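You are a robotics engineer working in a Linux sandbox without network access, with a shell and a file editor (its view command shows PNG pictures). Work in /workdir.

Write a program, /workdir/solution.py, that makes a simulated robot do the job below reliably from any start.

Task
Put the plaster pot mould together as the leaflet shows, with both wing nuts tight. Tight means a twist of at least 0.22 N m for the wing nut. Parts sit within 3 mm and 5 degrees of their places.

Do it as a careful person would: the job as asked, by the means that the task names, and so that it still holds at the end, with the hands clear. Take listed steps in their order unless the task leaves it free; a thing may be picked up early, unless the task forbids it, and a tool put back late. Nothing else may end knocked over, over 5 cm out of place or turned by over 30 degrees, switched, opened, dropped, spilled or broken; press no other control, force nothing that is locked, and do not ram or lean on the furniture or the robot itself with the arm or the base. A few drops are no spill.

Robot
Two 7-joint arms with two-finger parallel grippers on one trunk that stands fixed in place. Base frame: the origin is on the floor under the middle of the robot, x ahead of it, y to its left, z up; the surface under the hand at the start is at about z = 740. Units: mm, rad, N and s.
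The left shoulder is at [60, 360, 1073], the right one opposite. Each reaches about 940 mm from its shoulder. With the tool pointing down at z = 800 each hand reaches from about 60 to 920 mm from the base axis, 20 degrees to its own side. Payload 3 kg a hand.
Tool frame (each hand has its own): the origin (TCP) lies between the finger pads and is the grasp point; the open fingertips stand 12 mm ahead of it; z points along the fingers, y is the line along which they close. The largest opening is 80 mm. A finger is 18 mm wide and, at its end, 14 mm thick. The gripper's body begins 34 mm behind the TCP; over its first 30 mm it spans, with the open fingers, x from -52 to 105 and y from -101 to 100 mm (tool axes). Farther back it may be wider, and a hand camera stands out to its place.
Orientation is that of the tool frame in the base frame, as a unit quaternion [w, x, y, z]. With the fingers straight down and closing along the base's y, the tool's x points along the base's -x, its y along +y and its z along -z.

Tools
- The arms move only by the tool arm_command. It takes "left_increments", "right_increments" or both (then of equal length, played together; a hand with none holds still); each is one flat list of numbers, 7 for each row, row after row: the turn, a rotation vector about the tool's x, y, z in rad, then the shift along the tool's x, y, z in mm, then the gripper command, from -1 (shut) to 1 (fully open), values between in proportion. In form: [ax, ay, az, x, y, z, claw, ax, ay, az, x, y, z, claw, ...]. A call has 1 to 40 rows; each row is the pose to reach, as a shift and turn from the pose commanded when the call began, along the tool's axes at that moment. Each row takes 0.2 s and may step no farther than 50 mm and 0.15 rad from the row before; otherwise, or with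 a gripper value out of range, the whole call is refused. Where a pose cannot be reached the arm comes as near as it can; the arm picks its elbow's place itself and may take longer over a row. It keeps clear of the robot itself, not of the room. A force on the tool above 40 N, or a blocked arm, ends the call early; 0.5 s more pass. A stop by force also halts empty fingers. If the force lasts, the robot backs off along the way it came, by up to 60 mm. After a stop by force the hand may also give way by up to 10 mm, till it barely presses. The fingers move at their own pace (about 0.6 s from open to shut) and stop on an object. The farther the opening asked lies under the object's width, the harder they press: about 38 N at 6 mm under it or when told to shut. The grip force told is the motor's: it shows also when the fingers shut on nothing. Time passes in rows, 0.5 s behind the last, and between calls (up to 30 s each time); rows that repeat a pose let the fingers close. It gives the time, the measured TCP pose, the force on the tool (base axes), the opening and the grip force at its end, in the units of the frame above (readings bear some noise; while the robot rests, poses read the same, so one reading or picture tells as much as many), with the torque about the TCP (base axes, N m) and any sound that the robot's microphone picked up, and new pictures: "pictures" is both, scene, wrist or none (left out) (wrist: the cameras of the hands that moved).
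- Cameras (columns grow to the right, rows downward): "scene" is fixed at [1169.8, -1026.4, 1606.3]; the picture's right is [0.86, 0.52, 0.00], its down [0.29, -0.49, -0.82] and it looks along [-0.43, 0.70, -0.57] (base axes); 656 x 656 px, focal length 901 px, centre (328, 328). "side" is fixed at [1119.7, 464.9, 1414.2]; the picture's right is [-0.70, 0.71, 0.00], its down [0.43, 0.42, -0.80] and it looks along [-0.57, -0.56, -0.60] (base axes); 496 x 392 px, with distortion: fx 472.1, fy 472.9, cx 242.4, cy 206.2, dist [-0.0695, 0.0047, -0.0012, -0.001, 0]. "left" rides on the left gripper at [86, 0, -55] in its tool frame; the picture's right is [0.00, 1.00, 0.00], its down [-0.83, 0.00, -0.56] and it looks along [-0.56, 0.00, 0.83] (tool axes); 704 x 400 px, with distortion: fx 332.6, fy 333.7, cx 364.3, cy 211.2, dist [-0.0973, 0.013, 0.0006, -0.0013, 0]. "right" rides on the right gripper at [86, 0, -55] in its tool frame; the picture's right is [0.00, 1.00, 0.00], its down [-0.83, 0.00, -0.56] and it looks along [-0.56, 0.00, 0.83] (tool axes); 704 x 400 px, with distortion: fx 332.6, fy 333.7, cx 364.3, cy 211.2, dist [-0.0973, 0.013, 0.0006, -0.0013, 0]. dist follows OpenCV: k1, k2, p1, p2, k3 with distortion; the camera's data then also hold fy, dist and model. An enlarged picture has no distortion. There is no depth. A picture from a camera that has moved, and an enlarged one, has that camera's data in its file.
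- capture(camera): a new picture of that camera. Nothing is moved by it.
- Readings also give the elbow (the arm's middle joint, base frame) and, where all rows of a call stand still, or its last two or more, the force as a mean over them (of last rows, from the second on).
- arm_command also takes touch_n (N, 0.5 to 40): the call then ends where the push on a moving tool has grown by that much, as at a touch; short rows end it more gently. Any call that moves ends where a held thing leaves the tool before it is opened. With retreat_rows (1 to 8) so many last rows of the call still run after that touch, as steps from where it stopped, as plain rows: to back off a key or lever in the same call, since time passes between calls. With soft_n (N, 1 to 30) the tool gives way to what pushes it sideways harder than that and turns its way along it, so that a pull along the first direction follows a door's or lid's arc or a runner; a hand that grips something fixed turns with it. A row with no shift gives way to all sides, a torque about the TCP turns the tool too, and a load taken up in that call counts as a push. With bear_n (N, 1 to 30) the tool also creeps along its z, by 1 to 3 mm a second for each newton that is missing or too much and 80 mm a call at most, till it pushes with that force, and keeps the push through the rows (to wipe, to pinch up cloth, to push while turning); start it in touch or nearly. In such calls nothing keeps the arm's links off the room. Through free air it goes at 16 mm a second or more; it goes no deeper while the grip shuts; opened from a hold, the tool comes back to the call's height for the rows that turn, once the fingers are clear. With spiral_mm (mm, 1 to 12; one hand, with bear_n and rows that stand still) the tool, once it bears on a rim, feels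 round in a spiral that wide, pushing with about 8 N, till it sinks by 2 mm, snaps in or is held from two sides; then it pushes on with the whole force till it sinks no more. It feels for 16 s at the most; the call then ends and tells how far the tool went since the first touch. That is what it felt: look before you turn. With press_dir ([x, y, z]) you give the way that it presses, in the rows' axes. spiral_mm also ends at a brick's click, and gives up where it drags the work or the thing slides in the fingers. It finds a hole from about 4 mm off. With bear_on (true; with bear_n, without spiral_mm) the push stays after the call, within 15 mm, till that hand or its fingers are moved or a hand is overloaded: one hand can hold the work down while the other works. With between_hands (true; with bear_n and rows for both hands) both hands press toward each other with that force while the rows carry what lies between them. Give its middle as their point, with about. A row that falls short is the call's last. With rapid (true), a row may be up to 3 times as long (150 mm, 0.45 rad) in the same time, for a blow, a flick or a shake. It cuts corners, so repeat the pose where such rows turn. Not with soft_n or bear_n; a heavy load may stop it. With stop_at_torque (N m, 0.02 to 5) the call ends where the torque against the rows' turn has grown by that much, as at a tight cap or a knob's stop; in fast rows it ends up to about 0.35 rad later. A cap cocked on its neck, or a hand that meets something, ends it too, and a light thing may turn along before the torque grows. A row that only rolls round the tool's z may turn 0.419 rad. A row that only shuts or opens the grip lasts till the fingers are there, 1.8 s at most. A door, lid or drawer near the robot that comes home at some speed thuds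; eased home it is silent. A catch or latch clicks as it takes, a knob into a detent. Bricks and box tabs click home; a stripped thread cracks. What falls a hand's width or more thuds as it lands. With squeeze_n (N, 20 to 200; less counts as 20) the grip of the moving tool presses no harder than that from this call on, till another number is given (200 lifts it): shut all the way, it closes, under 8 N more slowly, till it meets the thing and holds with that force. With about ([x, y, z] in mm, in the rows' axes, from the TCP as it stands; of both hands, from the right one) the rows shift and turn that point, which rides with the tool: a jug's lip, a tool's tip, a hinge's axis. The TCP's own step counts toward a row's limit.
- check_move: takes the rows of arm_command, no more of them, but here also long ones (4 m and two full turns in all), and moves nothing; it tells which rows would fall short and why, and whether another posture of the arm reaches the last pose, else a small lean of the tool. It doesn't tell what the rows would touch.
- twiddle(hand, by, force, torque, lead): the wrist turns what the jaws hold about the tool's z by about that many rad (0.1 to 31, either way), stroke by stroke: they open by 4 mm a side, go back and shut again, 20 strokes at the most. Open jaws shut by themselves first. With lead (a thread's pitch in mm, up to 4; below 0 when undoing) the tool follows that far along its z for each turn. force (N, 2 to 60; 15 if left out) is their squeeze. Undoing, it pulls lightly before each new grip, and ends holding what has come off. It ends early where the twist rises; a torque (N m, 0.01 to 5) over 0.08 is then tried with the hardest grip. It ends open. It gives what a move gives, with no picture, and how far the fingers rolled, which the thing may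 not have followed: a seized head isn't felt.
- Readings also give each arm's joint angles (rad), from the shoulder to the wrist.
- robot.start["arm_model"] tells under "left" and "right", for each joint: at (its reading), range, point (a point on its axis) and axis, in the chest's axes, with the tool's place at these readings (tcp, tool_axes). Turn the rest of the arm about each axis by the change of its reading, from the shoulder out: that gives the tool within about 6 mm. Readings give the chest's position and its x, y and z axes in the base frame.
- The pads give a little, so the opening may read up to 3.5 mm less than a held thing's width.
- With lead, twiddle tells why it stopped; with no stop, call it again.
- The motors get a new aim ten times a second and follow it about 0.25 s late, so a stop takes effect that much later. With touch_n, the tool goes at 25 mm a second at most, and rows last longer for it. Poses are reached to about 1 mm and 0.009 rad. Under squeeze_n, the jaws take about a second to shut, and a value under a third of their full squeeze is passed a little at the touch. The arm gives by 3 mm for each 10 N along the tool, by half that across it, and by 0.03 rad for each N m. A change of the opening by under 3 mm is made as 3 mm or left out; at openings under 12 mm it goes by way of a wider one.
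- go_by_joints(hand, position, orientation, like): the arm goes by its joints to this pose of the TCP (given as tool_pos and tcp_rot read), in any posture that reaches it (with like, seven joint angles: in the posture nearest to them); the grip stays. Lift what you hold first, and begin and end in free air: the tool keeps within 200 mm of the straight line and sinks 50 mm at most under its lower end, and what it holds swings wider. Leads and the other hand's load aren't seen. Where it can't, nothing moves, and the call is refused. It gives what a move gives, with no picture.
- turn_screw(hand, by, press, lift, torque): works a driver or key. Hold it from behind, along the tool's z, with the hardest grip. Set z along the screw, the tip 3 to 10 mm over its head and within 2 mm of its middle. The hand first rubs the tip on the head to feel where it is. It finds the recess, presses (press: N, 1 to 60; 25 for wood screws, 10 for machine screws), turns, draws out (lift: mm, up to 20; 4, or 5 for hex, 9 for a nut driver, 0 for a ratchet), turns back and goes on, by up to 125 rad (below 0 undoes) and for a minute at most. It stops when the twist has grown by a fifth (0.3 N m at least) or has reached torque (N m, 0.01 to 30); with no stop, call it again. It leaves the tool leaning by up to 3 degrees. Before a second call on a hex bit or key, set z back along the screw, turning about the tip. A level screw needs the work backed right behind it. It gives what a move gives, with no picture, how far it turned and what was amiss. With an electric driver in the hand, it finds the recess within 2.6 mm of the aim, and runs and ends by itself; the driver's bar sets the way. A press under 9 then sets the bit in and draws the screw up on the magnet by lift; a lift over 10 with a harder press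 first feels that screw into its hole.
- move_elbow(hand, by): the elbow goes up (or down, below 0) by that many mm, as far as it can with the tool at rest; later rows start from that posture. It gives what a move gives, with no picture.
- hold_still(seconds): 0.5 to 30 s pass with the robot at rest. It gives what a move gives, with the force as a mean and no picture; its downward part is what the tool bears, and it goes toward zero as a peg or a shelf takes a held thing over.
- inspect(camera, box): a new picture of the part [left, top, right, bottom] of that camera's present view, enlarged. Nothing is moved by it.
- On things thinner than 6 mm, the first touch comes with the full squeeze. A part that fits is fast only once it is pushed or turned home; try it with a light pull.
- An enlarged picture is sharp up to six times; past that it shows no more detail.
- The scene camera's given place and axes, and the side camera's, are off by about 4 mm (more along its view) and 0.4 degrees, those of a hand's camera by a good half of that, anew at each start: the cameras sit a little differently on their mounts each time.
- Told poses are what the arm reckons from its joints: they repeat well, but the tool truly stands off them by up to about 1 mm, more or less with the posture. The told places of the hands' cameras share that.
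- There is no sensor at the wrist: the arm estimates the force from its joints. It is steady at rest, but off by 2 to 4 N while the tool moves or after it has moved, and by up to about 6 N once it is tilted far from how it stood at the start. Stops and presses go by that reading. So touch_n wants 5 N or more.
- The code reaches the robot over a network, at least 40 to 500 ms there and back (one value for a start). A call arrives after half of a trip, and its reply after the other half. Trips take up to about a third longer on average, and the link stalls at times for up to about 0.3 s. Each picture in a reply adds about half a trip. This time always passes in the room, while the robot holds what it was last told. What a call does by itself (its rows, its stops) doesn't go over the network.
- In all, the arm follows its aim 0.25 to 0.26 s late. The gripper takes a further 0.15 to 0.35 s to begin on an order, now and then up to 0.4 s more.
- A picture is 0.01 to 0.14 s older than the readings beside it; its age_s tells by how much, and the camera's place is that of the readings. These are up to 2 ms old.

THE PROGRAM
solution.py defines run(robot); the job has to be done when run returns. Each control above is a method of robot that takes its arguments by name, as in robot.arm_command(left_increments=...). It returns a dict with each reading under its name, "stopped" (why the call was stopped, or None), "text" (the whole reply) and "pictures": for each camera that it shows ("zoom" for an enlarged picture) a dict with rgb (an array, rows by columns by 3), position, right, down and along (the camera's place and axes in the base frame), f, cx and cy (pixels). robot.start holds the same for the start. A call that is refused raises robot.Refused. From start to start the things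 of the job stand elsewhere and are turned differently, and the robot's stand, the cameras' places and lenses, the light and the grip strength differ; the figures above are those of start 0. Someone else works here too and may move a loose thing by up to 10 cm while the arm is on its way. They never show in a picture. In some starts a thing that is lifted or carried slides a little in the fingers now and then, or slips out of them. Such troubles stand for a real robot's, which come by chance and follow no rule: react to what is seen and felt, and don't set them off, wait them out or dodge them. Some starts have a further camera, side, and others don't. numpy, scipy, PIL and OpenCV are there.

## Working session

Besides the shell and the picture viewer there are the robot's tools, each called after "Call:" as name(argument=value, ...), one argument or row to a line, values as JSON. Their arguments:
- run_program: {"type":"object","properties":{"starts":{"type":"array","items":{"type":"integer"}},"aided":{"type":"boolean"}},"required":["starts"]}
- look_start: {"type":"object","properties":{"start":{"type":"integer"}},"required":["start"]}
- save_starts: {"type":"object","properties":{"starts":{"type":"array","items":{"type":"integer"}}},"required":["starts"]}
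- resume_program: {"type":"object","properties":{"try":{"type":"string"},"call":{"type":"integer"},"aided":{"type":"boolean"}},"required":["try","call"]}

Start 0 reads:
t: 0.0
left_tool_pos: [508.7, 204.2, 1081.2]
left_tcp_rot: [0.001, 0.0, 1.0, 0.0]
left_wrist_force: [0.0, 0.0, 0.0]
left_wrist_torque: [0.0, 0.0, 0.0]
left_finger_gap: 79.9
left_grip_force: 0.0
left_joint angles: [0.197, -0.227, 0.129, 2.295, 0.033, 1.07, 0.309]
left_elbow: [66.0, 347.9, 1399.0]
right_tool_pos: [528.9, -354.1, 1061.4]
right_tcp_rot: [0.0, -0.001, 1.0, 0.0]
right_wrist_force: [0.0, 0.0, 0.0]
right_wrist_torque: [0.0, 0.0, 0.0]
right_finger_gap: 79.9
right_grip_force: 0.0
right_joint angles: [0.017, -0.222, -0.005, 2.344, -0.002, 1.019, 0.012]
right_elbow: [70.8, -360.0, 1399.0]
chest position: [-0.1, 0.1, 1072.9]
chest axes: [[1.0, 0.0, 0.0], [0.0, 1.0, 0.0], [0.0, 0.0, 1.0]]
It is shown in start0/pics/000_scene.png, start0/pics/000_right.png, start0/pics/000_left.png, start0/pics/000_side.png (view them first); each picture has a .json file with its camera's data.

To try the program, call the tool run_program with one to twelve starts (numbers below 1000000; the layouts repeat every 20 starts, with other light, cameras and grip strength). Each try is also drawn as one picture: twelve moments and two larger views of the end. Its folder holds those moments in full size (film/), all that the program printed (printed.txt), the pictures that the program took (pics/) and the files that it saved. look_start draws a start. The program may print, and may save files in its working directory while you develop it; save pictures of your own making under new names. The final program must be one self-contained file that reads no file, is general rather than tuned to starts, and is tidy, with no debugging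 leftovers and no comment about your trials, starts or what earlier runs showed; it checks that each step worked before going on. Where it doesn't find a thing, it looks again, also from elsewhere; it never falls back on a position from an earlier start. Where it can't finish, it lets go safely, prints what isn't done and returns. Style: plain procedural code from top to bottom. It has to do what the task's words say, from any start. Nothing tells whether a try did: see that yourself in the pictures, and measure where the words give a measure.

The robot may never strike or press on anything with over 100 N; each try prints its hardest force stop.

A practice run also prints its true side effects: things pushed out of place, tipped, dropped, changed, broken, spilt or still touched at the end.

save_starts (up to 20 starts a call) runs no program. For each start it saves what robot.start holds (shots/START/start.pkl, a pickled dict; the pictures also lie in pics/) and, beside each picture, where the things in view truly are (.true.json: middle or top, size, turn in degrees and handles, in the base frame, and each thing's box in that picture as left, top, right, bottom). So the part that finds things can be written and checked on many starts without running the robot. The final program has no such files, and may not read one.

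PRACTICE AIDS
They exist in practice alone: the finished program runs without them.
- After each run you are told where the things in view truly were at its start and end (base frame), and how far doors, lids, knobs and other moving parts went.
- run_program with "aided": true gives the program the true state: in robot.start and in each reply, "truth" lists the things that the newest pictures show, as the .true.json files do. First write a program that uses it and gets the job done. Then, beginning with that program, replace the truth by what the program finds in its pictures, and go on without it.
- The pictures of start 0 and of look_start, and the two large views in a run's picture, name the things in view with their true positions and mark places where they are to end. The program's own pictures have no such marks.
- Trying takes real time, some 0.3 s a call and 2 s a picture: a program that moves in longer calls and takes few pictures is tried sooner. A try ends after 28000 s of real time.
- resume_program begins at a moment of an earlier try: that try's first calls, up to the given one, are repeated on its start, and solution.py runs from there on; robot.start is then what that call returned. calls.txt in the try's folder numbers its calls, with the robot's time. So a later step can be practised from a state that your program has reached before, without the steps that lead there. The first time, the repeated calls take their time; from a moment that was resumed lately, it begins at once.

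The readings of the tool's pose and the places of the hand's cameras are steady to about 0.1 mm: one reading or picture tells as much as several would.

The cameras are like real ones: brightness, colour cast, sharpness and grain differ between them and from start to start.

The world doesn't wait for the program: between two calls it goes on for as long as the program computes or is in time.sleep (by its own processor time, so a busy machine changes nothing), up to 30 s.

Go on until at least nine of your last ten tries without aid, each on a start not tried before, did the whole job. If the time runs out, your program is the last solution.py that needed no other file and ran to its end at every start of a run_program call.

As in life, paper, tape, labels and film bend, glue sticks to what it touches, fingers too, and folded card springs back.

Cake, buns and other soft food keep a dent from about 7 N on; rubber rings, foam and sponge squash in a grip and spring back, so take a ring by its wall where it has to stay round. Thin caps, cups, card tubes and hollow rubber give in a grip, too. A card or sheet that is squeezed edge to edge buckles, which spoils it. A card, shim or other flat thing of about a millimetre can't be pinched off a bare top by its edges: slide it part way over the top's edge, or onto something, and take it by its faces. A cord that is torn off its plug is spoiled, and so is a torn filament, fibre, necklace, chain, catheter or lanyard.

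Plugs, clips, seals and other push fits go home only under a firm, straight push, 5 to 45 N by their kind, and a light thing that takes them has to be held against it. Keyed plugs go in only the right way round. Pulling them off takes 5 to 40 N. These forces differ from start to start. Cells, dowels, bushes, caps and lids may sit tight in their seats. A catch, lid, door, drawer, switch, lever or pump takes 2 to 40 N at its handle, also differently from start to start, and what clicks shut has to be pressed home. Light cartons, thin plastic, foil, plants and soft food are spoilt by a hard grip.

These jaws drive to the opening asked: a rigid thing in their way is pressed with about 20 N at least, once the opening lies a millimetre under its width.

```bash
cd /workdir; ls -laR . | head -50; for f in start0/pics/*.json; do echo $f; cat $f; echo; done; nproc; free -g; python3 -V
```

```text
.:
total 16
drwxr-xr-x  4 agent agent 4096 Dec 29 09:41 .
drwxr-xr-x 22 root  root  4096 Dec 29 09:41 ..
drwxr-xr-x  2 agent agent 4096 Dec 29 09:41 pics
drwxr-xr-x  3 agent agent 4096 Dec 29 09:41 start0

./pics:
total 8
drwxr-xr-x 2 agent agent 4096 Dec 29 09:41 .
drwxr-xr-x 4 agent agent 4096 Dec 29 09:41 ..

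./start0:
total 12
drwxr-xr-x 3 agent agent 4096 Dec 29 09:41 .
drwxr-xr-x 4 agent agent 4096 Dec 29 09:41 ..
drwxr-xr-x 2 agent agent 4096 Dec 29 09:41 pics

./start0/pics:
total 1648
drwxr-xr-x 2 agent agent   4096 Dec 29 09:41 .
drwxr-xr-x 3 agent agent   4096 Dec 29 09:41 ..
-rw-r--r-- 1 agent agent    272 Jan  1  1970 000_left.json
-rw-r--r-- 1 agent agent 344379 Jan  1  1970 000_left.png
-rw-r--r-- 1 agent agent    266 Jan  1  1970 000_right.json
-rw-r--r-- 1 agent agent 368501 Jan  1  1970 000_right.png
-rw-r--r-- 1 agent agent    198 Jan  1  1970 000_scene.json
-rw-r--r-- 1 agent agent 606529 Jan  1  1970 000_scene.png
-rw-r--r-- 1 agent agent    276 Jan  1  1970 000_side.json
-rw-r--r-- 1 agent agent 333329 Jan  1  1970 000_side.png
start0/pics/000_left.json
{"position": [423.4, 204.6, 1134.5], "right": [-0.0002, 1.0, -0.0003], "down": [0.8249, 0.0004, 0.5652], "along": [0.5652, -0.0001, -0.825], "f": 332.6, "cx": 364.3, "cy": 211.2, "fy": 333.7, "dist": [-0.0973, 0.013, 0.0006, -0.0013, 0], "model": "radial", "age_s": 0.055}
start0/pics/000_right.json
{"position": [443.2, -354.4, 1115.4], "right": [-0.0027, 1.0, 0.0], "down": [0.8265, 0.0022, 0.563], "along": [0.563, 0.0015, -0.8265], "f": 332.6, "cx": 364.3, "cy": 211.2, "fy": 333.7, "dist": [-0.0973, 0.013, 0.0006, -0.0013, 0], "model": "radial", "age_s": 0.03}
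start0/pics/000_scene.json
{"position": [1169.8, -1026.4, 1606.3], "right": [0.8559, 0.5171, 0.0], "down": [0.2942, -0.4869, -0.8224], "along": [-0.4253, 0.7039, -0.5689], "f": 901.2, "cx": 328.0, "cy": 328.0, "age_s": 0.031}
start0/pics/000_side.json
{"position": [1119.7, 464.9, 1414.2], "right": [-0.6998, 0.7143, 0.0], "down": [0.4289, 0.4202, -0.7997], "along": [-0.5712, -0.5596, -0.6004], "f": 472.1, "cx": 242.4, "cy": 206.2, "fy": 472.9, "dist": [-0.0695, 0.0047, -0.0012, -0.001, 0], "model": "radial", "age_s": 0.035}
2
               total        used        free      shared  buff/cache   available
Mem:               3           0           3           0           0           3
Swap:              0           0           0
Python 3.13.15
```

View /workdir/start0/pics/000_scene.png

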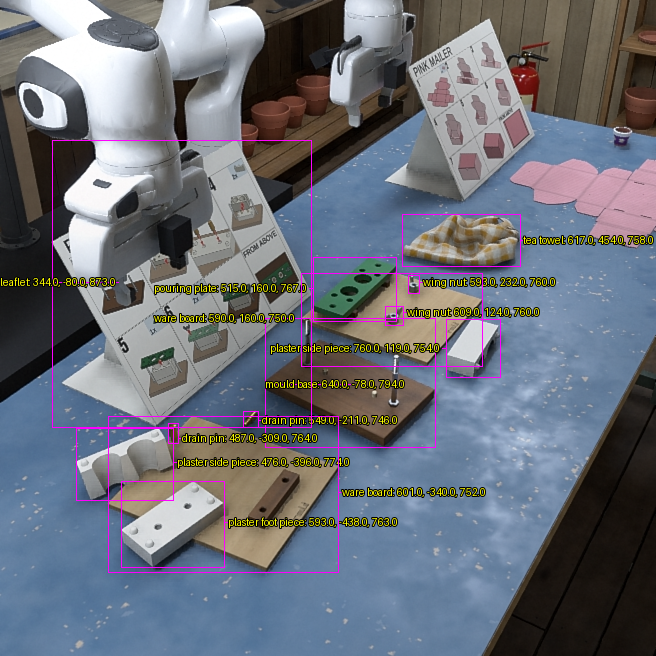

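View /workdir/start0/pics/000_right.png

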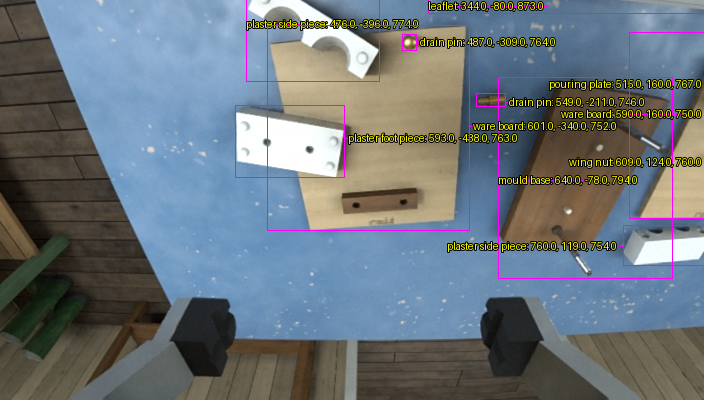

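View /workdir/start0/pics/000_left.png

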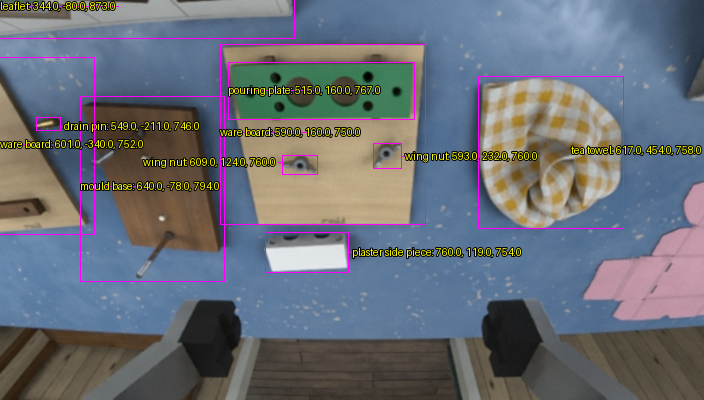

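View /workdir/start0/pics/000_side.png

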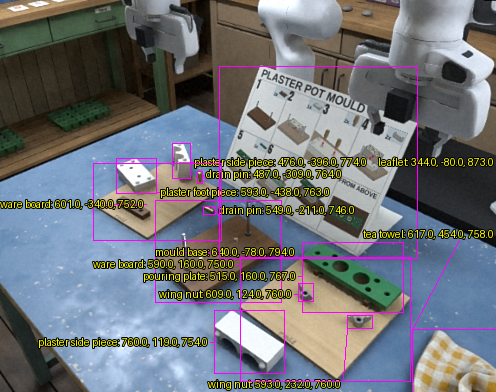

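Call:
save_starts(
  starts=[0,1,2,3,4,5,6,7,8,9,10,11,12,13,14,15,16,17,18,19],
)

```text
shots/0: start.pkl, pics/000_scene.true.json, pics/000_right.true.json, pics/000_left.true.json, pics/000_side.true.json
shots/1: start.pkl, pics/000_scene.true.json, pics/000_right.true.json, pics/000_left.true.json, pics/000_side.true.json
shots/2: start.pkl, pics/000_scene.true.json, pics/000_right.true.json, pics/000_left.true.json, pics/000_side.true.json
shots/3: start.pkl, pics/000_scene.true.json, pics/000_right.true.json, pics/000_left.true.json, pics/000_side.true.json
shots/4: start.pkl, pics/000_scene.true.json, pics/000_right.true.json, pics/000_left.true.json, pics/000_side.true.json
shots/5: start.pkl, pics/000_scene.true.json, pics/000_right.true.json, pics/000_left.true.json, pics/000_side.true.json
shots/6: start.pkl, pics/000_scene.true.json, pics/000_right.true.json, pics/000_left.true.json, pics/000_side.true.json
shots/7: start.pkl, pics/000_scene.true.json, pics/000_right.true.json, pics/000_left.true.json, pics/000_side.true.json
shots/8: start.pkl, pics/000_scene.true.json, pics/000_right.true.json, pics/000_left.true.json, pics/000_side.true.json
shots/9: start.pkl, pics/000_scene.true.json, pics/000_right.true.json, pics/000_left.true.json, pics/000_side.true.json
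shots/10: start.pkl, pics/000_scene.true.json, pics/000_right.true.json, pics/000_left.true.json, pics/000_side.true.json
shots/11: start.pkl, pics/000_scene.true.json, pics/000_right.true.json, pics/000_left.true.json, pics/000_side.true.json
shots/12: start.pkl, pics/000_scene.true.json, pics/000_right.true.json, pics/000_left.true.json, pics/000_side.true.json
shots/13: start.pkl, pics/000_scene.true.json, pics/000_right.true.json, pics/000_left.true.json, pics/000_side.true.json
shots/14: start.pkl, pics/000_scene.true.json, pics/000_right.true.json, pics/000_left.true.json, pics/000_side.true.json
shots/15: start.pkl, pics/000_scene.true.json, pics/000_right.true.json, pics/000_left.true.json, pics/000_side.true.json
shots/16: start.pkl, pics/000_scene.true.json, pics/000_right.true.json, pics/000_left.true.json, pics/000_side.true.json
shots/17: start.pkl, pics/000_scene.true.json, pics/000_right.true.json, pics/000_left.true.json, pics/000_side.true.json
shots/18: start.pkl, pics/000_scene.true.json, pics/000_right.true.json, pics/000_left.true.json, pics/000_side.true.json
shots/19: start.pkl, pics/000_scene.true.json, pics/000_right.true.json, pics/000_left.true.json, pics/000_side.true.json
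```

```bash
cd /workdir; ls shots/0 shots/0/pics; for f in shots/0/pics/*.true.json; do echo $f; cat $f; echo; done; python3 -c "
import pickle
d=pickle.load(open('shots/0/start.pkl','rb'))
for k,v in d.items():
    if k=='pictures':
        for c,p in v.items(): print(c,{a:(b if a!='rgb' else b.shape) for a,b in p.items()})
    else: print(k,repr(v))
"
```

```text
shots/0:
pics
start.pkl

shots/0/pics:
000_left.json
000_left.png
000_left.true.json
000_right.json
000_right.png
000_right.true.json
000_scene.json
000_scene.png
000_scene.true.json
000_side.json
000_side.png
000_side.true.json
shots/0/pics/000_left.true.json
{"time_s": 0.0, "things": [{"name": "mould base", "centre": [640.0, -78.0, 794.0], "size": [220.0, 140.0, 108.0], "yaw": -5.0, "tilt": 0, "foot_top_z": [740.0, 848.0], "box": [80, 96, 224, 281]}, {"name": "plaster foot piece", "centre": [593.0, -438.0, 763.0], "size": [116.0, 58.0, 28.0], "yaw": -101.0, "tilt": 0, "foot_top_z": [749.0, 777.0]}, {"name": "drain pin", "centre": [487.0, -309.0, 764.0], "size": [12.0, 12.0, 30.0], "yaw": 93.0, "tilt": 0, "foot_top_z": [749.0, 779.0]}, {"name": "plaster side piece", "centre": [476.0, -396.0, 774.0], "size": [116.0, 29.0, 52.0], "yaw": 59.0, "tilt": 10, "foot_top_z": [740.0, 808.0]}, {"name": "drain pin", "centre": [549.0, -211.0, 746.0], "size": [12.0, 12.0, 30.0], "yaw": 6.0, "tilt": 91, "foot_top_z": [737.0, 755.0], "box": [36, 117, 60, 130]}, {"name": "plaster side piece", "centre": [760.0, 119.0, 754.0], "size": [116.0, 29.0, 52.0], "yaw": 94.0, "tilt": 90, "foot_top_z": [740.0, 769.0], "box": [265, 232, 348, 272]}, {"name": "pouring plate", "centre": [515.0, 160.0, 767.0], "size": [192.0, 58.0, 12.0], "yaw": 90.0, "tilt": 0, "foot_top_z": [761.0, 773.0], "box": [228, 62, 414, 119]}, {"name": "wing nut",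 "centre": [609.0, 124.0, 760.0], "size": [43.0, 19.0, 22.0], "yaw": -103.0, "tilt": 0, "foot_top_z": [749.0, 771.0], "box": [282, 155, 317, 174]}, {"name": "wing nut", "centre": [593.0, 232.0, 760.0], "size": [43.0, 19.0, 22.0], "yaw": 133.0, "tilt": 0, "foot_top_z": [749.0, 771.0], "box": [373, 143, 401, 168]}, {"name": "ware board", "centre": [601.0, -340.0, 752.0], "size": [200.0, 240.0, 24.0], "yaw": 95.0, "tilt": 0, "foot_top_z": [740.0, 763.0], "box": [-23, 57, 94, 234]}, {"name": "ware board", "centre": [590.0, 160.0, 750.0], "size": [220.0, 240.0, 21.0], "yaw": 90.0, "tilt": 0, "foot_top_z": [740.0, 761.0], "box": [220, 44, 425, 224]}, {"name": "leaflet", "centre": [344.0, -80.0, 873.0], "size": [420.0, 193.0, 265.0], "yaw": 90.0, "tilt": 0, "foot_top_z": [740.0, 1005.0], "box": [-15, -25, 294, 38]}, {"name": "tea towel", "centre": [617.0, 454.0, 758.0], "corners": [[695.0, 418.0, 748.0], [670.0, 546.0, 745.0], [534.0, 504.0, 743.0], [512.0, 342.0, 741.0]], "top_z": 798.0, "own_corners": [[624.0, 441.0, 741.0], [670.0, 546.0, 745.0], [661.0, 539.0, 754.0], [509.0, 378.0, 741.0]], "lies_open": 0.3, "box": [478, 76, 623, 228]}]}
shots/0/pics/000_right.true.json
{"time_s": 0.0, "things": [{"name": "mould base", "centre": [640.0, -78.0, 794.0], "size": [220.0, 140.0, 108.0], "yaw": -5.0, "tilt": 0, "foot_top_z": [740.0, 848.0], "box": [498, 77, 672, 278]}, {"name": "plaster foot piece", "centre": [593.0, -438.0, 763.0], "size": [116.0, 58.0, 28.0], "yaw": -101.0, "tilt": 0, "foot_top_z": [749.0, 777.0], "box": [235, 105, 344, 177]}, {"name": "drain pin", "centre": [487.0, -309.0, 764.0], "size": [12.0, 12.0, 30.0], "yaw": 93.0, "tilt": 0, "foot_top_z": [749.0, 779.0], "box": [402, 34, 416, 50]}, {"name": "plaster side piece", "centre": [476.0, -396.0, 774.0], "size":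 [116.0, 29.0, 52.0], "yaw": 59.0, "tilt": 10, "foot_top_z": [740.0, 808.0], "box": [246, -25, 379, 81]}, {"name": "drain pin", "centre": [549.0, -211.0, 746.0], "size": [12.0, 12.0, 30.0], "yaw": 6.0, "tilt": 91, "foot_top_z": [737.0, 755.0], "box": [476, 93, 505, 106]}, {"name": "plaster side piece", "centre": [760.0, 119.0, 754.0], "size": [116.0, 29.0, 52.0], "yaw": 94.0, "tilt": 90, "foot_top_z": [740.0, 769.0], "box": [623, 225, 713, 265]}, {"name": "pouring plate", "centre": [515.0, 160.0, 767.0], "size": [192.0, 58.0, 12.0], "yaw": 90.0, "tilt": 0, "foot_top_z": [761.0, 773.0], "box": [709, 57, 744, 115]}, {"name": "wing nut", "centre": [609.0, 124.0, 760.0], "size": [43.0, 19.0, 22.0], "yaw": -103.0, "tilt": 0, "foot_top_z": [749.0, 771.0], "box": [711, 150, 741, 169]}, {"name": "wing nut", "centre": [593.0, 232.0, 760.0], "size": [43.0, 19.0, 22.0], "yaw": 133.0, "tilt": 0, "foot_top_z": [749.0, 771.0]}, {"name": "ware board", "centre": [601.0, -340.0, 752.0], "size": [200.0, 240.0, 24.0], "yaw": 95.0, "tilt": 0, "foot_top_z": [740.0, 763.0], "box": [267, 25, 469, 230]}, {"name": "ware board", "centre": [590.0, 160.0, 750.0], "size": [220.0, 240.0, 21.0], "yaw": 90.0, "tilt": 0, "foot_top_z": [740.0, 761.0], "box": [629, 32, 747, 218]}, {"name": "leaflet", "centre": [344.0, -80.0, 873.0], "size": [420.0, 193.0, 265.0], "yaw": 90.0, "tilt": 0, "foot_top_z": [740.0, 1005.0], "box": [428, -25, 736, 13]}, {"name": "tea towel", "centre": [617.0, 454.0, 758.0], "corners": [[695.0, 418.0, 748.0], [670.0, 546.0, 745.0], [534.0, 504.0, 743.0], [512.0, 342.0, 741.0]], "top_z": 798.0, "own_corners": [[624.0, 441.0, 741.0], [670.0, 546.0, 745.0], [661.0, 539.0, 754.0], [509.0, 378.0, 741.0]], "lies_open": 0.3}]}
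shots/0/pics/000_scene.true.json
{"time_s": 0.0, "things": [{"name": "mould base", "centre": [640.0, -78.0, 794.0], "size": [220.0, 140.0, 108.0], "yaw": -5.0, "tilt": 0, "foot_top_z": [740.0, 848.0], "box": [265, 318, 435, 447]}, {"name": "plaster foot piece", "centre": [593.0, -438.0, 763.0], "size": [116.0, 58.0, 28.0], "yaw": -101.0, "tilt": 0, "foot_top_z": [749.0, 777.0], "box": [121, 481, 224, 567]}, {"name": "drain pin", "centre": [487.0, -309.0, 764.0], "size": [12.0, 12.0, 30.0], "yaw": 93.0, "tilt": 0, "foot_top_z": [749.0, 779.0], "box": [168, 423, 178, 443]}, {"name": "plaster side piece", "centre": [476.0, -396.0, 774.0], "size": [116.0, 29.0, 52.0], "yaw": 59.0, "tilt": 10, "foot_top_z": [740.0, 808.0], "box": [76, 428, 173, 500]}, {"name": "drain pin", "centre": [549.0, -211.0, 746.0], "size": [12.0, 12.0, 30.0], "yaw": 6.0, "tilt": 91, "foot_top_z": [737.0, 755.0], "box": [243, 411, 258, 427]}, {"name": "plaster side piece", "centre": [760.0, 119.0, 754.0], "size": [116.0, 29.0, 52.0], "yaw": 94.0, "tilt": 90, "foot_top_z": [740.0, 769.0], "box": [446, 319, 500, 377]}, {"name": "pouring plate", "centre": [515.0, 160.0, 767.0], "size": [192.0, 58.0, 12.0], "yaw": 90.0, "tilt": 0, "foot_top_z": [761.0, 773.0], "box": [313, 257, 396, 321]}, {"name": "wing nut", "centre": [609.0, 124.0, 760.0], "size": [43.0, 19.0, 22.0], "yaw": -103.0, "tilt": 0, "foot_top_z": [749.0, 771.0], "box": [385, 306, 403, 325]}, {"name": "wing nut", "centre": [593.0, 232.0, 760.0], "size": [43.0, 19.0, 22.0], "yaw": 133.0, "tilt": 0, "foot_top_z": [749.0, 771.0], "box": [408, 275, 419, 293]}, {"name": "ware board", "centre": [601.0, -340.0, 752.0], "size": [200.0, 240.0, 24.0], "yaw": 95.0, "tilt": 0, "foot_top_z": [740.0, 763.0], "box": [108, 416, 338, 572]}, {"name": "ware board",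 "centre": [590.0, 160.0, 750.0], "size": [220.0, 240.0, 21.0], "yaw": 90.0, "tilt": 0, "foot_top_z": [740.0, 761.0], "box": [301, 273, 482, 366]}, {"name": "leaflet", "centre": [344.0, -80.0, 873.0], "size": [420.0, 193.0, 265.0], "yaw": 90.0, "tilt": 0, "foot_top_z": [740.0, 1005.0], "box": [52, 140, 311, 427]}, {"name": "tea towel", "centre": [617.0, 454.0, 758.0], "corners": [[695.0, 418.0, 748.0], [670.0, 546.0, 745.0], [534.0, 504.0, 743.0], [512.0, 342.0, 741.0]], "top_z": 798.0, "own_corners": [[624.0, 441.0, 741.0], [670.0, 546.0, 745.0], [661.0, 539.0, 754.0], [509.0, 378.0, 741.0]], "lies_open": 0.3, "box": [402, 214, 520, 266]}]}
shots/0/pics/000_side.true.json
{"time_s": 0.0, "things": [{"name": "mould base", "centre": [640.0, -78.0, 794.0], "size": [220.0, 140.0, 108.0], "yaw": -5.0, "tilt": 0, "foot_top_z": [740.0, 848.0], "box": [155, 200, 281, 302]}, {"name": "plaster foot piece", "centre": [593.0, -438.0, 763.0], "size": [116.0, 58.0, 28.0], "yaw": -101.0, "tilt": 0, "foot_top_z": [749.0, 777.0], "box": [116, 158, 156, 193]}, {"name": "drain pin", "centre": [487.0, -309.0, 764.0], "size": [12.0, 12.0, 30.0], "yaw": 93.0, "tilt": 0, "foot_top_z": [749.0, 779.0], "box": [197, 171, 202, 183]}, {"name": "plaster side piece", "centre": [476.0, -396.0, 774.0], "size": [116.0, 29.0, 52.0], "yaw": 59.0, "tilt": 10, "foot_top_z": [740.0, 808.0], "box": [172, 143, 190, 178]}, {"name": "drain pin", "centre": [549.0, -211.0, 746.0], "size": [12.0, 12.0, 30.0], "yaw": 6.0, "tilt": 91, "foot_top_z": [737.0, 755.0], "box": [203, 206, 215, 214]}, {"name": "plaster side piece", "centre": [760.0, 119.0, 754.0], "size": [116.0, 29.0, 52.0], "yaw": 94.0, "tilt": 90, "foot_top_z": [740.0, 769.0], "box": [214, 310, 284, 373]}, {"name": "pouring plate", "centre": [515.0, 160.0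, 767.0], "size": [192.0, 58.0, 12.0], "yaw": 90.0, "tilt": 0, "foot_top_z": [761.0, 773.0], "box": [302, 242, 403, 312]}, {"name": "wing nut", "centre": [609.0, 124.0, 760.0], "size": [43.0, 19.0, 22.0], "yaw": -103.0, "tilt": 0, "foot_top_z": [749.0, 771.0], "box": [298, 283, 313, 301]}, {"name": "wing nut", "centre": [593.0, 232.0, 760.0], "size": [43.0, 19.0, 22.0], "yaw": 133.0, "tilt": 0, "foot_top_z": [749.0, 771.0], "box": [347, 315, 372, 328]}, {"name": "ware board", "centre": [601.0, -340.0, 752.0], "size": [200.0, 240.0, 24.0], "yaw": 95.0, "tilt": 0, "foot_top_z": [740.0, 763.0], "box": [93, 163, 221, 240]}, {"name": "ware board", "centre": [590.0, 160.0, 750.0], "size": [220.0, 240.0, 21.0], "yaw": 90.0, "tilt": 0, "foot_top_z": [740.0, 761.0], "box": [240, 257, 410, 381]}, {"name": "leaflet", "centre": [344.0, -80.0, 873.0], "size": [420.0, 193.0, 265.0], "yaw": 90.0, "tilt": 0, "foot_top_z": [740.0, 1005.0], "box": [219, 66, 417, 258]}, {"name": "tea towel", "centre": [617.0, 454.0, 758.0], "corners": [[695.0, 418.0, 748.0], [670.0, 546.0, 745.0], [534.0, 504.0, 743.0], [512.0, 342.0, 741.0]], "top_z": 798.0, "own_corners": [[624.0, 441.0, 741.0], [670.0, 546.0, 745.0], [661.0, 539.0, 754.0], [509.0, 378.0, 741.0]], "lies_open": 0.3, "box": [412, 329, 506, 414]}]}
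stopped None
text 't: 0.0\nleft_tool_pos: [508.7, 204.2, 1081.2]\nleft_tcp_rot: [0.001, 0.0, 1.0, 0.0]\nleft_wrist_force: [0.0, 0.0, 0.0]\nleft_wrist_torque: [0.0, 0.0, 0.0]\nleft_finger_gap: 79.9\nleft_grip_force: 0.0\nleft_joint angles: [0.197, -0.227, 0.129, 2.295, 0.033, 1.07, 0.309]\nleft_elbow: [66.0, 347.9, 1399.0]\nright_tool_pos: [528.9, -354.1, 1061.4]\nright_tcp_rot: [0.0, -0.001, 1.0, 0.0]\nright_wrist_force: [0.0, 0.0, 0.0]\nright_wrist_torque: [0.0, 0.0, 0.0]\nright_finger_gap: 79.9\nright_grip_force: 0.0\nright_joint angles: [0.017, -0.222, -0.005, 2.344, -0.002, 1.019, 0.012]\nright_elbow: [70.8, -360.0, 1399.0]\nchest position: [-0.1, 0.1, 1072.9]\nchest axes: [[1.0, 0.0, 0.0], [0.0, 1.0, 0.0], [0.0, 0.0, 1.0]]'
t 0.0
left_tool_pos [508.7, 204.2, 1081.2]
left_tcp_rot [0.001, 0.0, 1.0, 0.0]
left_wrist_force [0.0, 0.0, 0.0]
left_wrist_torque [0.0, 0.0, 0.0]
left_finger_gap 79.9
left_grip_force 0.0
left_joint angles [0.197, -0.227, 0.129, 2.295, 0.033, 1.07, 0.309]
left_elbow [66.0, 347.9, 1399.0]
right_tool_pos [528.9, -354.1, 1061.4]
right_tcp_rot [0.0, -0.001, 1.0, 0.0]
right_wrist_force [0.0, 0.0, 0.0]
right_wrist_torque [0.0, 0.0, 0.0]
right_finger_gap 79.9
right_grip_force 0.0
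right_joint angles [0.017, -0.222, -0.005, 2.344, -0.002, 1.019, 0.012]
right_elbow [70.8, -360.0, 1399.0]
chest position [-0.1, 0.1, 1072.9]
chest axes [[1.0, 0.0, 0.0], [0.0, 1.0, 0.0], [0.0, 0.0, 1.0]]
scene {'position': array([ 1169.8, -1026.4,  1606.3]), 'right': array([0.8559, 0.5171, 0.    ]), 'down': array([ 0.2942, -0.4869, -0.8224]), 'along': array([-0.4253,  0.7039, -0.5689]), 'f': 901.2, 'cx': 328.0, 'cy': 328.0, 'age_s': 0.031, 'rgb': (656, 656, 3)}
right {'position': array([ 443.2, -354.4, 1115.4]), 'right': array([-0.0027,  1.    ,  0.    ]), 'down': array([0.8265, 0.0022, 0.563 ]), 'along': array([ 0.563 ,  0.0015, -0.8265]), 'f': 332.6, 'cx': 364.3, 'cy': 211.2, 'fy': 333.7, 'dist': array([-0.0973,  0.013 ,  0.0006, -0.0013,  0.    ]), 'model': 'radial', 'age_s': 0.03, 'rgb': (400, 704, 3)}
left {'position': array([ 423.4,  204.6, 1134.5]), 'right': array([-2.e-04,  1.e+00, -3.e-04]), 'down': array([8.249e-01, 4.000e-04, 5.652e-01]), 'along': array([ 5.652e-01, -1.000e-04, -8.250e-01]), 'f': 332.6, 'cx': 364.3, 'cy': 211.2, 'fy': 333.7, 'dist': array([-0.0973,  0.013 ,  0.0006, -0.0013,  0.    ]), 'model': 'radial', 'age_s': 0.055, 'rgb': (400, 704, 3)}
side {'position': array([1119.7,  464.9, 1414.2]), 'right': array([-0.6998,  0.7143,  0.    ]), 'down': array([ 0.4289,  0.4202, -0.7997]), 'along': array([-0.5712, -0.5596, -0.6004]), 'f': 472.1, 'cx': 242.4, 'cy': 206.2, 'fy': 472.9, 'dist': array([-0.0695,  0.0047, -0.0012, -0.001 ,  0.    ]), 'model': 'radial', 'age_s': 0.035, 'rgb': (392, 496, 3)}
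arm_model {'left': {'at': [0.1974, -0.22672, 0.12985, 2.29476, 0.03281, 1.07041, 0.3084], 'range': [[-2.86234, 2.86234], [-1.72788, 1.72788], [-2.86234, 2.86234], [0.10472, 3.03687], [-2.86234, 2.86234], [-0.57596, 3.12414], [-3.64774, 2.07694]], 'point': [[60.0, 360.0, 0.0], [60.0, 360.0, 0.0], [-9.6, 373.9, 307.9], [66.4, 347.8, 326.3], [424.5, 231.0, 215.0], [424.5, 231.0, 215.0], [508.5, 204.2, 108.1]], 'axis': [[0.0, 0.0, -1.0], [0.1961, 0.9806, 0.0], [0.2204, -0.0441, -0.9744], [0.3183, 0.9475, 0.0291], [-0.8367, 0.2664, 0.4785], [0.3035, 0.9528, 0.0003], [-0.0016, 0.0002, 1.0]], 'slides': [False, False, False, False, False, False, False], 'tcp': [508.7, 204.2, 8.1], 'tool_axes': [[-1.0, 0.0, -0.0016], [0.0, 1.0, -0.0002], [0.0016, -0.0002, -1.0]]}, 'right': {'at': [0.0178, -0.22183, -0.00489, 2.34433, -0.0014, 1.01997, 0.01187], 'range': [[-2.86234, 2.86234], [-1.72788, 1.72788], [-2.86234, 2.86234], [0.10472, 3.03687], [-2.86234, 2.86234], [-0.57596, 3.12414], [-3.64774, 2.07694]], 'point': [[60.0, -360.0, 0.0], [60.0, -360.0, 0.0], [-9.5, -361.2, 308.3], [70.9, -360.2, 326.4], [441.2, -355.2, 195.4], [441.2, -355.2, 195.4], [529.1, -354.0, 88.3]], 'axis': [[0.0, 0.0, 1.0], [-0.0179, 0.9998, 0.0], [-0.22, -0.0039, 0.9755], [-0.0131, 0.9999, 0.0011], [0.8516, 0.0117, -0.5241], [-0.0138, 0.9999, -0.0001], [-0.0008, -0.0001, -1.0]], 'slides': [False, False, False, False, False, False, False], 'tcp': [529.0, -354.0, -11.7], 'tool_axes': [[-1.0, -0.0019, 0.0008], [-0.0019, 1.0, -0.0001], [-0.0008, -0.0001, -1.0]]}}
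```

```bash
cd /workdir; mkdir -p tmp; python3 -c "
import json,pickle,glob
for s in range(20):
    d=pickle.load(open(f'shots/{s}/start.pkl','rb'))
    t=json.load(open(f'shots/{s}/pics/000_scene.true.json'))
    print('=====',s,list(d['pictures'].keys()),d['left_tool_pos'],d['right_tool_pos'],d['chest position'], d['chest axes'][0], d['pictures']['scene']['position'],d['pictures']['scene']['rgb'].shape,d['pictures']['left']['rgb'].shape,d['pictures']['left']['f'])
    for th in t['things']:
        print('  ',th['name'],th['centre'],th.get('size'),th.get('yaw'),th.get('tilt'),th.get('foot_top_z'))
" > tmp/layouts.txt; head -150 tmp/layouts.txt
```

```text
===== 0 ['scene', 'right', 'left', 'side'] [508.7, 204.2, 1081.2] [528.9, -354.1, 1061.4] [-0.1, 0.1, 1072.9] [1.0, 0.0, 0.0] [ 1169.8 -1026.4  1606.3] (656, 656, 3) (400, 704, 3) 332.6
   mould base [640.0, -78.0, 794.0] [220.0, 140.0, 108.0] -5.0 0 [740.0, 848.0]
   plaster foot piece [593.0, -438.0, 763.0] [116.0, 58.0, 28.0] -101.0 0 [749.0, 777.0]
   drain pin [487.0, -309.0, 764.0] [12.0, 12.0, 30.0] 93.0 0 [749.0, 779.0]
   plaster side piece [476.0, -396.0, 774.0] [116.0, 29.0, 52.0] 59.0 10 [740.0, 808.0]
   drain pin [549.0, -211.0, 746.0] [12.0, 12.0, 30.0] 6.0 91 [737.0, 755.0]
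   plaster side piece [760.0, 119.0, 754.0] [116.0, 29.0, 52.0] 94.0 90 [740.0, 769.0]
   pouring plate [515.0, 160.0, 767.0] [192.0, 58.0, 12.0] 90.0 0 [761.0, 773.0]
   wing nut [609.0, 124.0, 760.0] [43.0, 19.0, 22.0] -103.0 0 [749.0, 771.0]
   wing nut [593.0, 232.0, 760.0] [43.0, 19.0, 22.0] 133.0 0 [749.0, 771.0]
   ware board [601.0, -340.0, 752.0] [200.0, 240.0, 24.0] 95.0 0 [740.0, 763.0]
   ware board [590.0, 160.0, 750.0] [220.0, 240.0, 21.0] 90.0 0 [740.0, 761.0]
   leaflet [344.0, -80.0, 873.0] [420.0, 193.0, 265.0] 90.0 0 [740.0, 1005.0]
   tea towel [617.0, 454.0, 758.0] None None None None
===== 1 ['scene', 'right', 'left', 'side'] [598.0, 262.9, 994.3] [487.8, -179.6, 1077.8] [0.1, -0.1, 1073.0] [1.0, -0.0002, 0.0] [1356.2 -766.4 2225.5] (656, 656, 3) (400, 704, 3) 332.6
   mould base [630.0, 0.0, 794.0] [220.0, 140.0, 108.0] 89.0 0 [740.0, 848.0]
   plaster foot piece [594.0, -240.0, 763.0] [116.0, 58.0, 28.0] 89.0 0 [749.0, 777.0]
   drain pin [637.0, -361.0, 755.0] [12.0, 12.0, 30.0] -99.0 0 [740.0, 770.0]
   plaster side piece [488.0, -269.0, 775.0] [116.0, 29.0, 52.0] -100.0 0 [749.0, 801.0]
   drain pin [714.0, -332.0, 755.0] [12.0, 12.0, 30.0] 25.0 0 [740.0, 770.0]
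   plaster side piece [611.0, 288.0, 775.0] [116.0, 29.0, 52.0] 98.0 0 [749.0, 801.0]
   pouring plate [531.0, 277.0, 767.0] [192.0, 58.0, 12.0] 98.0 0 [761.0, 773.0]
   wing nut [674.0, 215.0, 760.0] [43.0, 19.0, 22.0] -156.0 0 [749.0, 771.0]
   wing nut [667.0, 275.0, 760.0] [43.0, 19.0, 22.0] -109.0 0 [749.0, 771.0]
   ware board [606.0, 288.0, 750.0] [220.0, 240.0, 21.0] 98.0 0 [740.0, 761.0]
   leaflet [316.0, -41.0, 873.0] [420.0, 193.0, 265.0] 91.0 0 [740.0, 1005.0]
   ware board [589.0, -240.0, 752.0] [200.0, 240.0, 24.0] 89.0 0 [740.0, 763.0]
   tea towel [617.0, 554.0, 758.0] None None None None
===== 2 ['scene', 'right', 'left', 'side'] [412.7, 309.8, 1043.0] [540.9, -148.4, 1043.6] [-0.1, -0.1, 1073.0] [1.0, 0.0004, 0.0] [ 164.2  729.5 1935.7] (656, 656, 3) (400, 704, 3) 332.6
   mould base [631.0, 170.0, 794.0] [220.0, 140.0, 108.0] 14.0 0 [740.0, 848.0]
   plaster foot piece [698.0, 391.0, 763.0] [116.0, 58.0, 28.0] -88.0 0 [749.0, 777.0]
   drain pin [571.0, 296.0, 746.0] [12.0, 12.0, 30.0] 80.0 91 [738.0, 754.0]
   plaster side piece [825.0, 478.0, 774.0] [116.0, 29.0, 52.0] -115.0 13 [740.0, 809.0]
   drain pin [654.0, 472.0, 764.0] [12.0, 12.0, 30.0] 62.0 0 [749.0, 779.0]
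   plaster side piece [673.0, -47.0, 775.0] [116.0, 29.0, 52.0] 53.0 0 [749.0, 801.0]
   pouring plate [774.0, -108.0, 767.0] [192.0, 58.0, 12.0] -92.0 0 [761.0, 773.0]
   wing nut [620.0, -237.0, 748.0] [43.0, 19.0, 22.0] 0.0 97 [732.0, 763.0]
   wing nut [554.0, -113.0, 748.0] [43.0, 19.0, 22.0] 86.0 97 [732.0, 763.0]
   ware board [699.0, -105.0, 750.0] [220.0, 240.0, 21.0] -92.0 0 [740.0, 761.0]
   tea towel [683.0, -404.0, 758.0] None None None None
   ware board [703.0, 392.0, 752.0] [200.0, 240.0, 24.0] -88.0 0 [740.0, 763.0]
===== 3 ['scene', 'right', 'left', 'side'] [489.9, 242.9, 1019.6] [599.1, -261.2, 1061.8] [-0.1, -0.0, 1073.0] [1.0, 0.0004, 0.0] [1215.3  364.9 1470.4] (656, 656, 3) (400, 704, 3) 332.6
   mould base [643.0, 30.0, 794.0] [220.0, 140.0, 108.0] 20.0 0 [740.0, 848.0]
   plaster foot piece [657.0, 287.0, 763.0] [116.0, 58.0, 28.0] -87.0 0 [749.0, 777.0]
   drain pin [646.0, 416.0, 746.0] [12.0, 12.0, 30.0] -170.0 91 [738.0, 754.0]
   plaster side piece [536.0, 207.0, 774.0] [116.0, 29.0, 52.0] 125.0 11 [740.0, 807.0]
   drain pin [717.0, 196.0, 764.0] [12.0, 12.0, 30.0] -127.0 0 [749.0, 779.0]
   plaster side piece [612.0, -189.0, 775.0] [116.0, 29.0, 52.0] 47.0 0 [749.0, 801.0]
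   pouring plate [722.0, -222.0, 767.0] [192.0, 58.0, 12.0] -91.0 0 [761.0, 773.0]
   wing nut [532.0, -240.0, 760.0] [43.0, 19.0, 22.0] 169.0 0 [749.0, 771.0]
   wing nut [573.0, -353.0, 748.0] [43.0, 19.0, 22.0] -179.0 97 [732.0, 763.0]
   ware board [647.0, -221.0, 750.0] [220.0, 240.0, 21.0] -91.0 0 [740.0, 761.0]
   ware board [662.0, 287.0, 752.0] [200.0, 240.0, 24.0] -87.0 0 [740.0, 763.0]
   tea towel [633.0, -504.0, 758.0] None None None None
===== 4 ['scene', 'right', 'left', 'side'] [575.4, 306.4, 1062.8] [604.0, -222.9, 1025.3] [-0.1, -0.1, 1073.1] [1.0, 0.0, 0.0] [ 803.   711.3 1478.5] (656, 656, 3) (400, 704, 3) 332.6
   mould base [656.0, 71.0, 794.0] [220.0, 140.0, 108.0] 11.0 0 [740.0, 848.0]
   plaster foot piece [649.0, 396.0, 763.0] [116.0, 58.0, 28.0] -47.0 0 [749.0, 777.0]
   drain pin [554.0, 365.0, 764.0] [12.0, 12.0, 30.0] 10.0 0 [749.0, 779.0]
   plaster side piece [762.0, 374.0, 775.0] [116.0, 29.0, 52.0] -113.0 0 [749.0, 801.0]
   drain pin [529.0, 256.0, 755.0] [12.0, 12.0, 30.0] -146.0 0 [740.0, 770.0]
   plaster side piece [574.0, -246.0, 775.0] [116.0, 29.0, 52.0] -9.0 0 [749.0, 801.0]
   pouring plate [722.0, -170.0, 767.0] [192.0, 58.0, 12.0] -78.0 0 [761.0, 773.0]
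   wing nut [575.0, -134.0, 760.0] [43.0, 19.0, 22.0] 106.0 0 [749.0, 771.0]
   wing nut [616.0, -347.0, 751.0] [43.0, 19.0, 22.0] 83.0 0 [740.0, 762.0]
   ware board [648.0, -185.0, 750.0] [220.0, 240.0, 21.0] -78.0 0 [740.0, 761.0]
   ware board [660.0, 300.0, 752.0] [200.0, 240.0, 24.0] -90.0 0 [740.0, 763.0]
   tea towel [633.0, -504.0, 758.0] None None None None
   leaflet [924.0, -20.0, 873.0] [420.0, 193.0, 265.0] -92.0 0 [740.0, 1005.0]
===== 5 ['scene', 'right', 'left', 'side'] [619.8, 294.6, 995.6] [535.0, -171.9, 1045.1] [-0.0, 0.1, 1072.9] [1.0, 0.0, 0.0] [1198.5 -149.5 1538.5] (656, 656, 3) (400, 704, 3) 332.6
   mould base [650.0, 60.0, 794.0] [220.0, 140.0, 108.0] -37.0 0 [740.0, 848.0]
   plaster foot piece [655.0, 300.0, 763.0] [116.0, 58.0, 28.0] -90.0 0 [749.0, 777.0]
   drain pin [541.0, 337.0, 764.0] [12.0, 12.0, 30.0] -172.0 0 [749.0, 779.0]
   plaster side piece [757.0, 290.0, 775.0] [116.0, 29.0, 52.0] -100.0 0 [749.0, 801.0]
   drain pin [608.0, 390.0, 764.0] [12.0, 12.0, 30.0] 58.0 0 [749.0, 779.0]
   plaster side piece [552.0, -301.0, 775.0] [116.0, 29.0, 52.0] -117.0 0 [749.0, 801.0]
   pouring plate [734.0, -203.0, 767.0] [192.0, 58.0, 12.0] -91.0 0 [761.0, 773.0]
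   wing nut [653.0, -188.0, 760.0] [43.0, 19.0, 22.0] -105.0 0 [749.0, 771.0]
   wing nut [708.0, -345.0, 751.0] [43.0, 19.0, 22.0] 145.0 0 [740.0, 762.0]
   ware board [660.0, 300.0, 752.0] [200.0, 240.0, 24.0] -90.0 0 [740.0, 763.0]
   ware board [659.0, -201.0, 750.0] [220.0, 240.0, 21.0] -91.0 0 [740.0, 761.0]
===== 6 ['scene', 'right', 'left', 'side'] [457.6, 325.7, 1077.2] [514.6, -85.6, 1013.1] [0.2, -0.1, 1072.8] [1.0, 0.0, 0.0] [ 202.7  818.  1349.4] (656, 656, 3) (400, 704, 3) 332.6
   mould base [649.0, 134.0, 794.0] [220.0, 140.0, 108.0] 14.0 0 [740.0, 848.0]
   plaster foot piece [704.0, 404.0, 763.0] [116.0, 58.0, 28.0] -87.0 0 [749.0, 777.0]
   drain pin [586.0, 487.0, 764.0] [12.0, 12.0, 30.0] -14.0 0 [749.0, 779.0]
   plaster side piece [790.0, 348.0, 775.0] [116.0, 29.0, 52.0] -104.0 0 [749.0, 801.0]
   drain pin [787.0, 507.0, 764.0] [12.0, 12.0, 30.0] 12.0 0 [749.0, 779.0]
   plaster side piece [598.0, -133.0, 775.0] [116.0, 29.0, 52.0] 5.0 0 [749.0, 801.0]
   pouring plate [785.0, -110.0, 767.0] [192.0, 58.0, 12.0] -90.0 0 [761.0, 773.0]
   wing nut [565.0, -206.0, 748.0] [43.0, 19.0, 22.0] -91.0 97 [732.0, 763.0]
   wing nut [640.0, -214.0, 760.0] [43.0, 19.0, 22.0] -132.0 0 [749.0, 771.0]
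   ware board [710.0, -110.0, 750.0] [220.0, 240.0, 21.0] -90.0 0 [740.0, 761.0]
   ware board [709.0, 404.0, 752.0] [200.0, 240.0, 24.0] -87.0 0 [740.0, 763.0]
   tea towel [683.0, -404.0, 758.0] None None None None
===== 7 ['scene', 'right', 'left', 'side'] [312.6, 695.3, 1013.0] [518.9, -94.7, 1001.4] [-0.2, -0.0, 1073.0] [1.0, 0.0004, 0.0] [ 300.8  721.6 1755.7] (656, 656, 3) (400, 704, 3) 332.6
   mould base [668.0, 85.0, 794.0] [220.0, 140.0, 108.0] -21.0 0 [740.0, 848.0]
   plaster foot piece [705.0, 356.0, 763.0] [116.0, 58.0, 28.0] -87.0 0 [749.0, 777.0]
   drain pin [622.0, 413.0, 764.0] [12.0, 12.0, 30.0] -29.0 0 [749.0, 779.0]
   plaster side piece [785.0, 360.0, 775.0] [116.0, 29.0, 52.0] 93.0 0 [749.0, 801.0]
   drain pin [791.0, 457.0, 764.0] [12.0, 12.0, 30.0] -145.0 0 [749.0, 779.0]
   plaster side piece [679.0, -115.0, 775.0] [116.0, 29.0, 52.0] -46.0 0 [749.0, 801.0]
   pouring plate [785.0, -160.0, 767.0] [192.0, 58.0, 12.0] -90.0 0 [761.0, 773.0]
   wing nut [638.0, -268.0, 760.0] [43.0, 19.0, 22.0] 136.0 0 [749.0, 771.0]
   wing nut [559.0, -150.0, 747.0] [43.0, 19.0, 22.0] 71.0 121 [734.0, 761.0]
   ware board [710.0, -160.0, 750.0] [220.0, 240.0, 21.0] -90.0 0 [740.0, 761.0]
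===== 8 ['scene', 'right', 'left', 'side'] [502.8, 224.2, 1071.9] [613.9, -296.1, 1060.0] [0.2, 0.1, 1073.1] [1.0, 0.0004, 0.0] [1161.  -496.6 1416.8] (656, 656, 3) (400, 704, 3) 332.6
   mould base [741.0, 43.0, 794.0] [220.0, 140.0, 108.0] -161.0 0 [740.0, 848.0]
   plaster foot piece [748.0, 308.0, 763.0] [116.0, 58.0, 28.0] -88.0 0 [749.0, 777.0]
   drain pin [640.0, 236.0, 764.0] [12.0, 12.0, 30.0] -131.0 0 [749.0, 779.0]
   plaster side piece [828.0, 311.0, 775.0] [116.0, 29.0, 52.0] 92.0 0 [749.0, 801.0]
   drain pin [627.0, 336.0, 755.0] [12.0, 12.0, 30.0] 165.0 0 [740.0, 770.0]
   plaster side piece [706.0, -145.0, 775.0] [116.0, 29.0, 52.0] 86.0 0 [749.0, 801.0]
   pouring plate [823.0, -215.0, 767.0] [192.0, 58.0, 12.0] -94.0 0 [761.0, 773.0]
   wing nut [648.0, -133.0, 760.0] [43.0, 19.0, 22.0] -17.0 0 [749.0, 771.0]
   wing nut [654.0, -301.0, 760.0] [43.0, 19.0, 22.0] -111.0 0 [749.0, 771.0]
   ware board [749.0, -210.0, 750.0] [220.0, 240.0, 21.0] -94.0 0 [740.0, 761.0]
   tea towel [733.0, -504.0, 758.0] None None None None
   ware board [753.0, 308.0, 752.0] [200.0, 240.0, 24.0] -88.0 0 [740.0, 763.0]
===== 9 ['scene', 'right', 'left', 'side'] [489.3, 181.4, 1001.0] [595.3, -220.7, 1028.1] [-0.1, -0.1, 1073.0] [1.0, 0.0, 0.0] [1125.9  335.5 1525. ] (656, 656, 3) (400, 704, 3) 332.6
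   mould base [610.0, 20.0, 794.0] [220.0, 140.0, 108.0] 151.0 0 [740.0, 848.0]
   plaster foot piece [657.0, 289.0, 763.0] [116.0, 58.0, 28.0] -93.0 0 [749.0, 777.0]
   drain pin [562.0, 369.0, 764.0] [12.0, 12.0, 30.0] 82.0 0 [749.0, 779.0]
   plaster side piece [742.0, 257.0, 775.0] [116.0, 29.0, 52.0] -102.0 0 [749.0, 801.0]
   drain pin [556.0, 239.0, 764.0] [12.0, 12.0, 30.0] -164.0 0 [749.0, 779.0]
   plaster side piece [645.0, -229.0, 775.0] [116.0, 29.0, 52.0] -92.0 0 [749.0, 801.0]
   pouring plate [725.0, -231.0, 767.0] [192.0, 58.0, 12.0] -92.0 0 [761.0, 773.0]
   wing nut [586.0, -256.0, 760.0] [43.0, 19.0, 22.0] -10.0 0 [749.0, 771.0]
   wing nut [529.0, -328.0, 760.0] [43.0, 19.0, 22.0] 49.0 0 [749.0, 771.0]
   ware board [650.0, -229.0, 750.0] [220.0, 240.0, 21.0] -92.0 0 [740.0, 761.0]
   ware board [662.0, 289.0, 752.0] [200.0, 240.0, 24.0] -93.0 0 [740.0, 763.0]
   tea towel [633.0, -504.0, 758.0] None None None None
   leaflet [912.0, 20.0, 873.0] [420.0, 193.0, 265.0] -87.0 0 [740.0, 1005.0]
===== 10 ['scene', 'right', 'left', 'side'] [615.6, 304.9, 1078.4] [524.1, -193.6, 1044.1] [0.1, -0.0, 1073.0] [1.0, 0.0, 0.0] [1306.9 -208.2 1456.7] (656, 656, 3) (400, 704, 3) 332.6
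   mould base [707.0, 32.0, 794.0] [220.0, 140.0, 108.0] -5.0 0 [740.0, 848.0]
   plaster foot piece [835.0, 356.0, 761.0] [116.0, 58.0, 28.0] -101.0 12 [740.0, 783.0]
   drain pin [735.0, 396.0, 755.0] [12.0, 12.0, 30.0] 166.0 0 [740.0, 770.0]
   plaster side piece [796.0, 187.0, 775.0] [116.0, 29.0, 52.0] -82.0 0 [749.0, 801.0]
   drain pin [690.0, 373.0, 764.0] [12.0, 12.0, 30.0] -51.0 0 [749.0, 779.0]
   plaster side piece [701.0, -224.0, 775.0] [116.0, 29.0, 52.0] -88.0 0 [749.0, 801.0]
   pouring plate [781.0, -222.0, 767.0] [192.0, 58.0, 12.0] -88.0 0 [761.0, 773.0]
   wing nut [624.0, -217.0, 760.0] [43.0, 19.0, 22.0] 4.0 0 [749.0, 771.0]
   wing nut [665.0, -307.0, 760.0] [43.0, 19.0, 22.0] 98.0 0 [749.0, 771.0]
   ware board [703.0, 291.0, 752.0] [200.0, 240.0, 24.0] -93.0 0 [740.0, 763.0]
   ware board [706.0, -224.0, 750.0] [220.0, 240.0, 21.0] -88.0 0 [740.0, 761.0]
===== 11 ['scene', 'right', 'left', 'side'] [522.8, 248.8, 1041.3] [623.2, -208.6, 1078.0] [0.0, -0.1, 1073.2] [1.0, 0.0004, 0.0] [ 150.8 -875.  1629. ] (656, 656, 3) (400, 704, 3) 332.6
   mould base [633.0, 39.0, 794.0] [220.0, 140.0, 108.0] -150.0 0 [740.0, 848.0]
   plaster foot piece [640.0, 289.0, 763.0] [116.0, 58.0, 28.0] -92.0 0 [749.0, 777.0]
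   drain pin [595.0, 410.0, 755.0] [12.0, 12.0, 30.0] -96.0 0 [740.0, 770.0]
   plaster side piece [726.0, 315.0, 775.0] [116.0, 29.0, 52.0] -99.0 0 [749.0, 801.0]
   drain pin [774.0, 320.0, 755.0] [12.0, 12.0, 30.0] 20.0 0 [740.0, 770.0]
   plaster side piece [644.0, -194.0, 775.0] [116.0, 29.0, 52.0] 87.0 0 [749.0, 801.0]
```

```bash
cd /workdir; python3 -c "
from PIL import Image
for k in range(0,20,6):
    im=Image.new('RGB',(656*3,656*2))
    for i in range(6):
        if k+i<20:
            a=Image.open(f'shots/{k+i}/pics/000_scene.png'); 
            print(a.size)
            a.thumbnail((656,656))
            im.paste(a,((i%3)*656,(i//3)*656))
    im.save(f'tmp/scenes{k}.png')
"
```

```text
(656, 656)
(656, 656)
(656, 656)
(656, 656)
(656, 656)
(656, 656)
(656, 656)
(656, 656)
(656, 656)
(656, 656)
(656, 656)
(656, 656)
(656, 656)
(656, 656)
(656, 656)
(656, 656)
(656, 656)
(656, 656)
(656, 656)
(656, 656)
```

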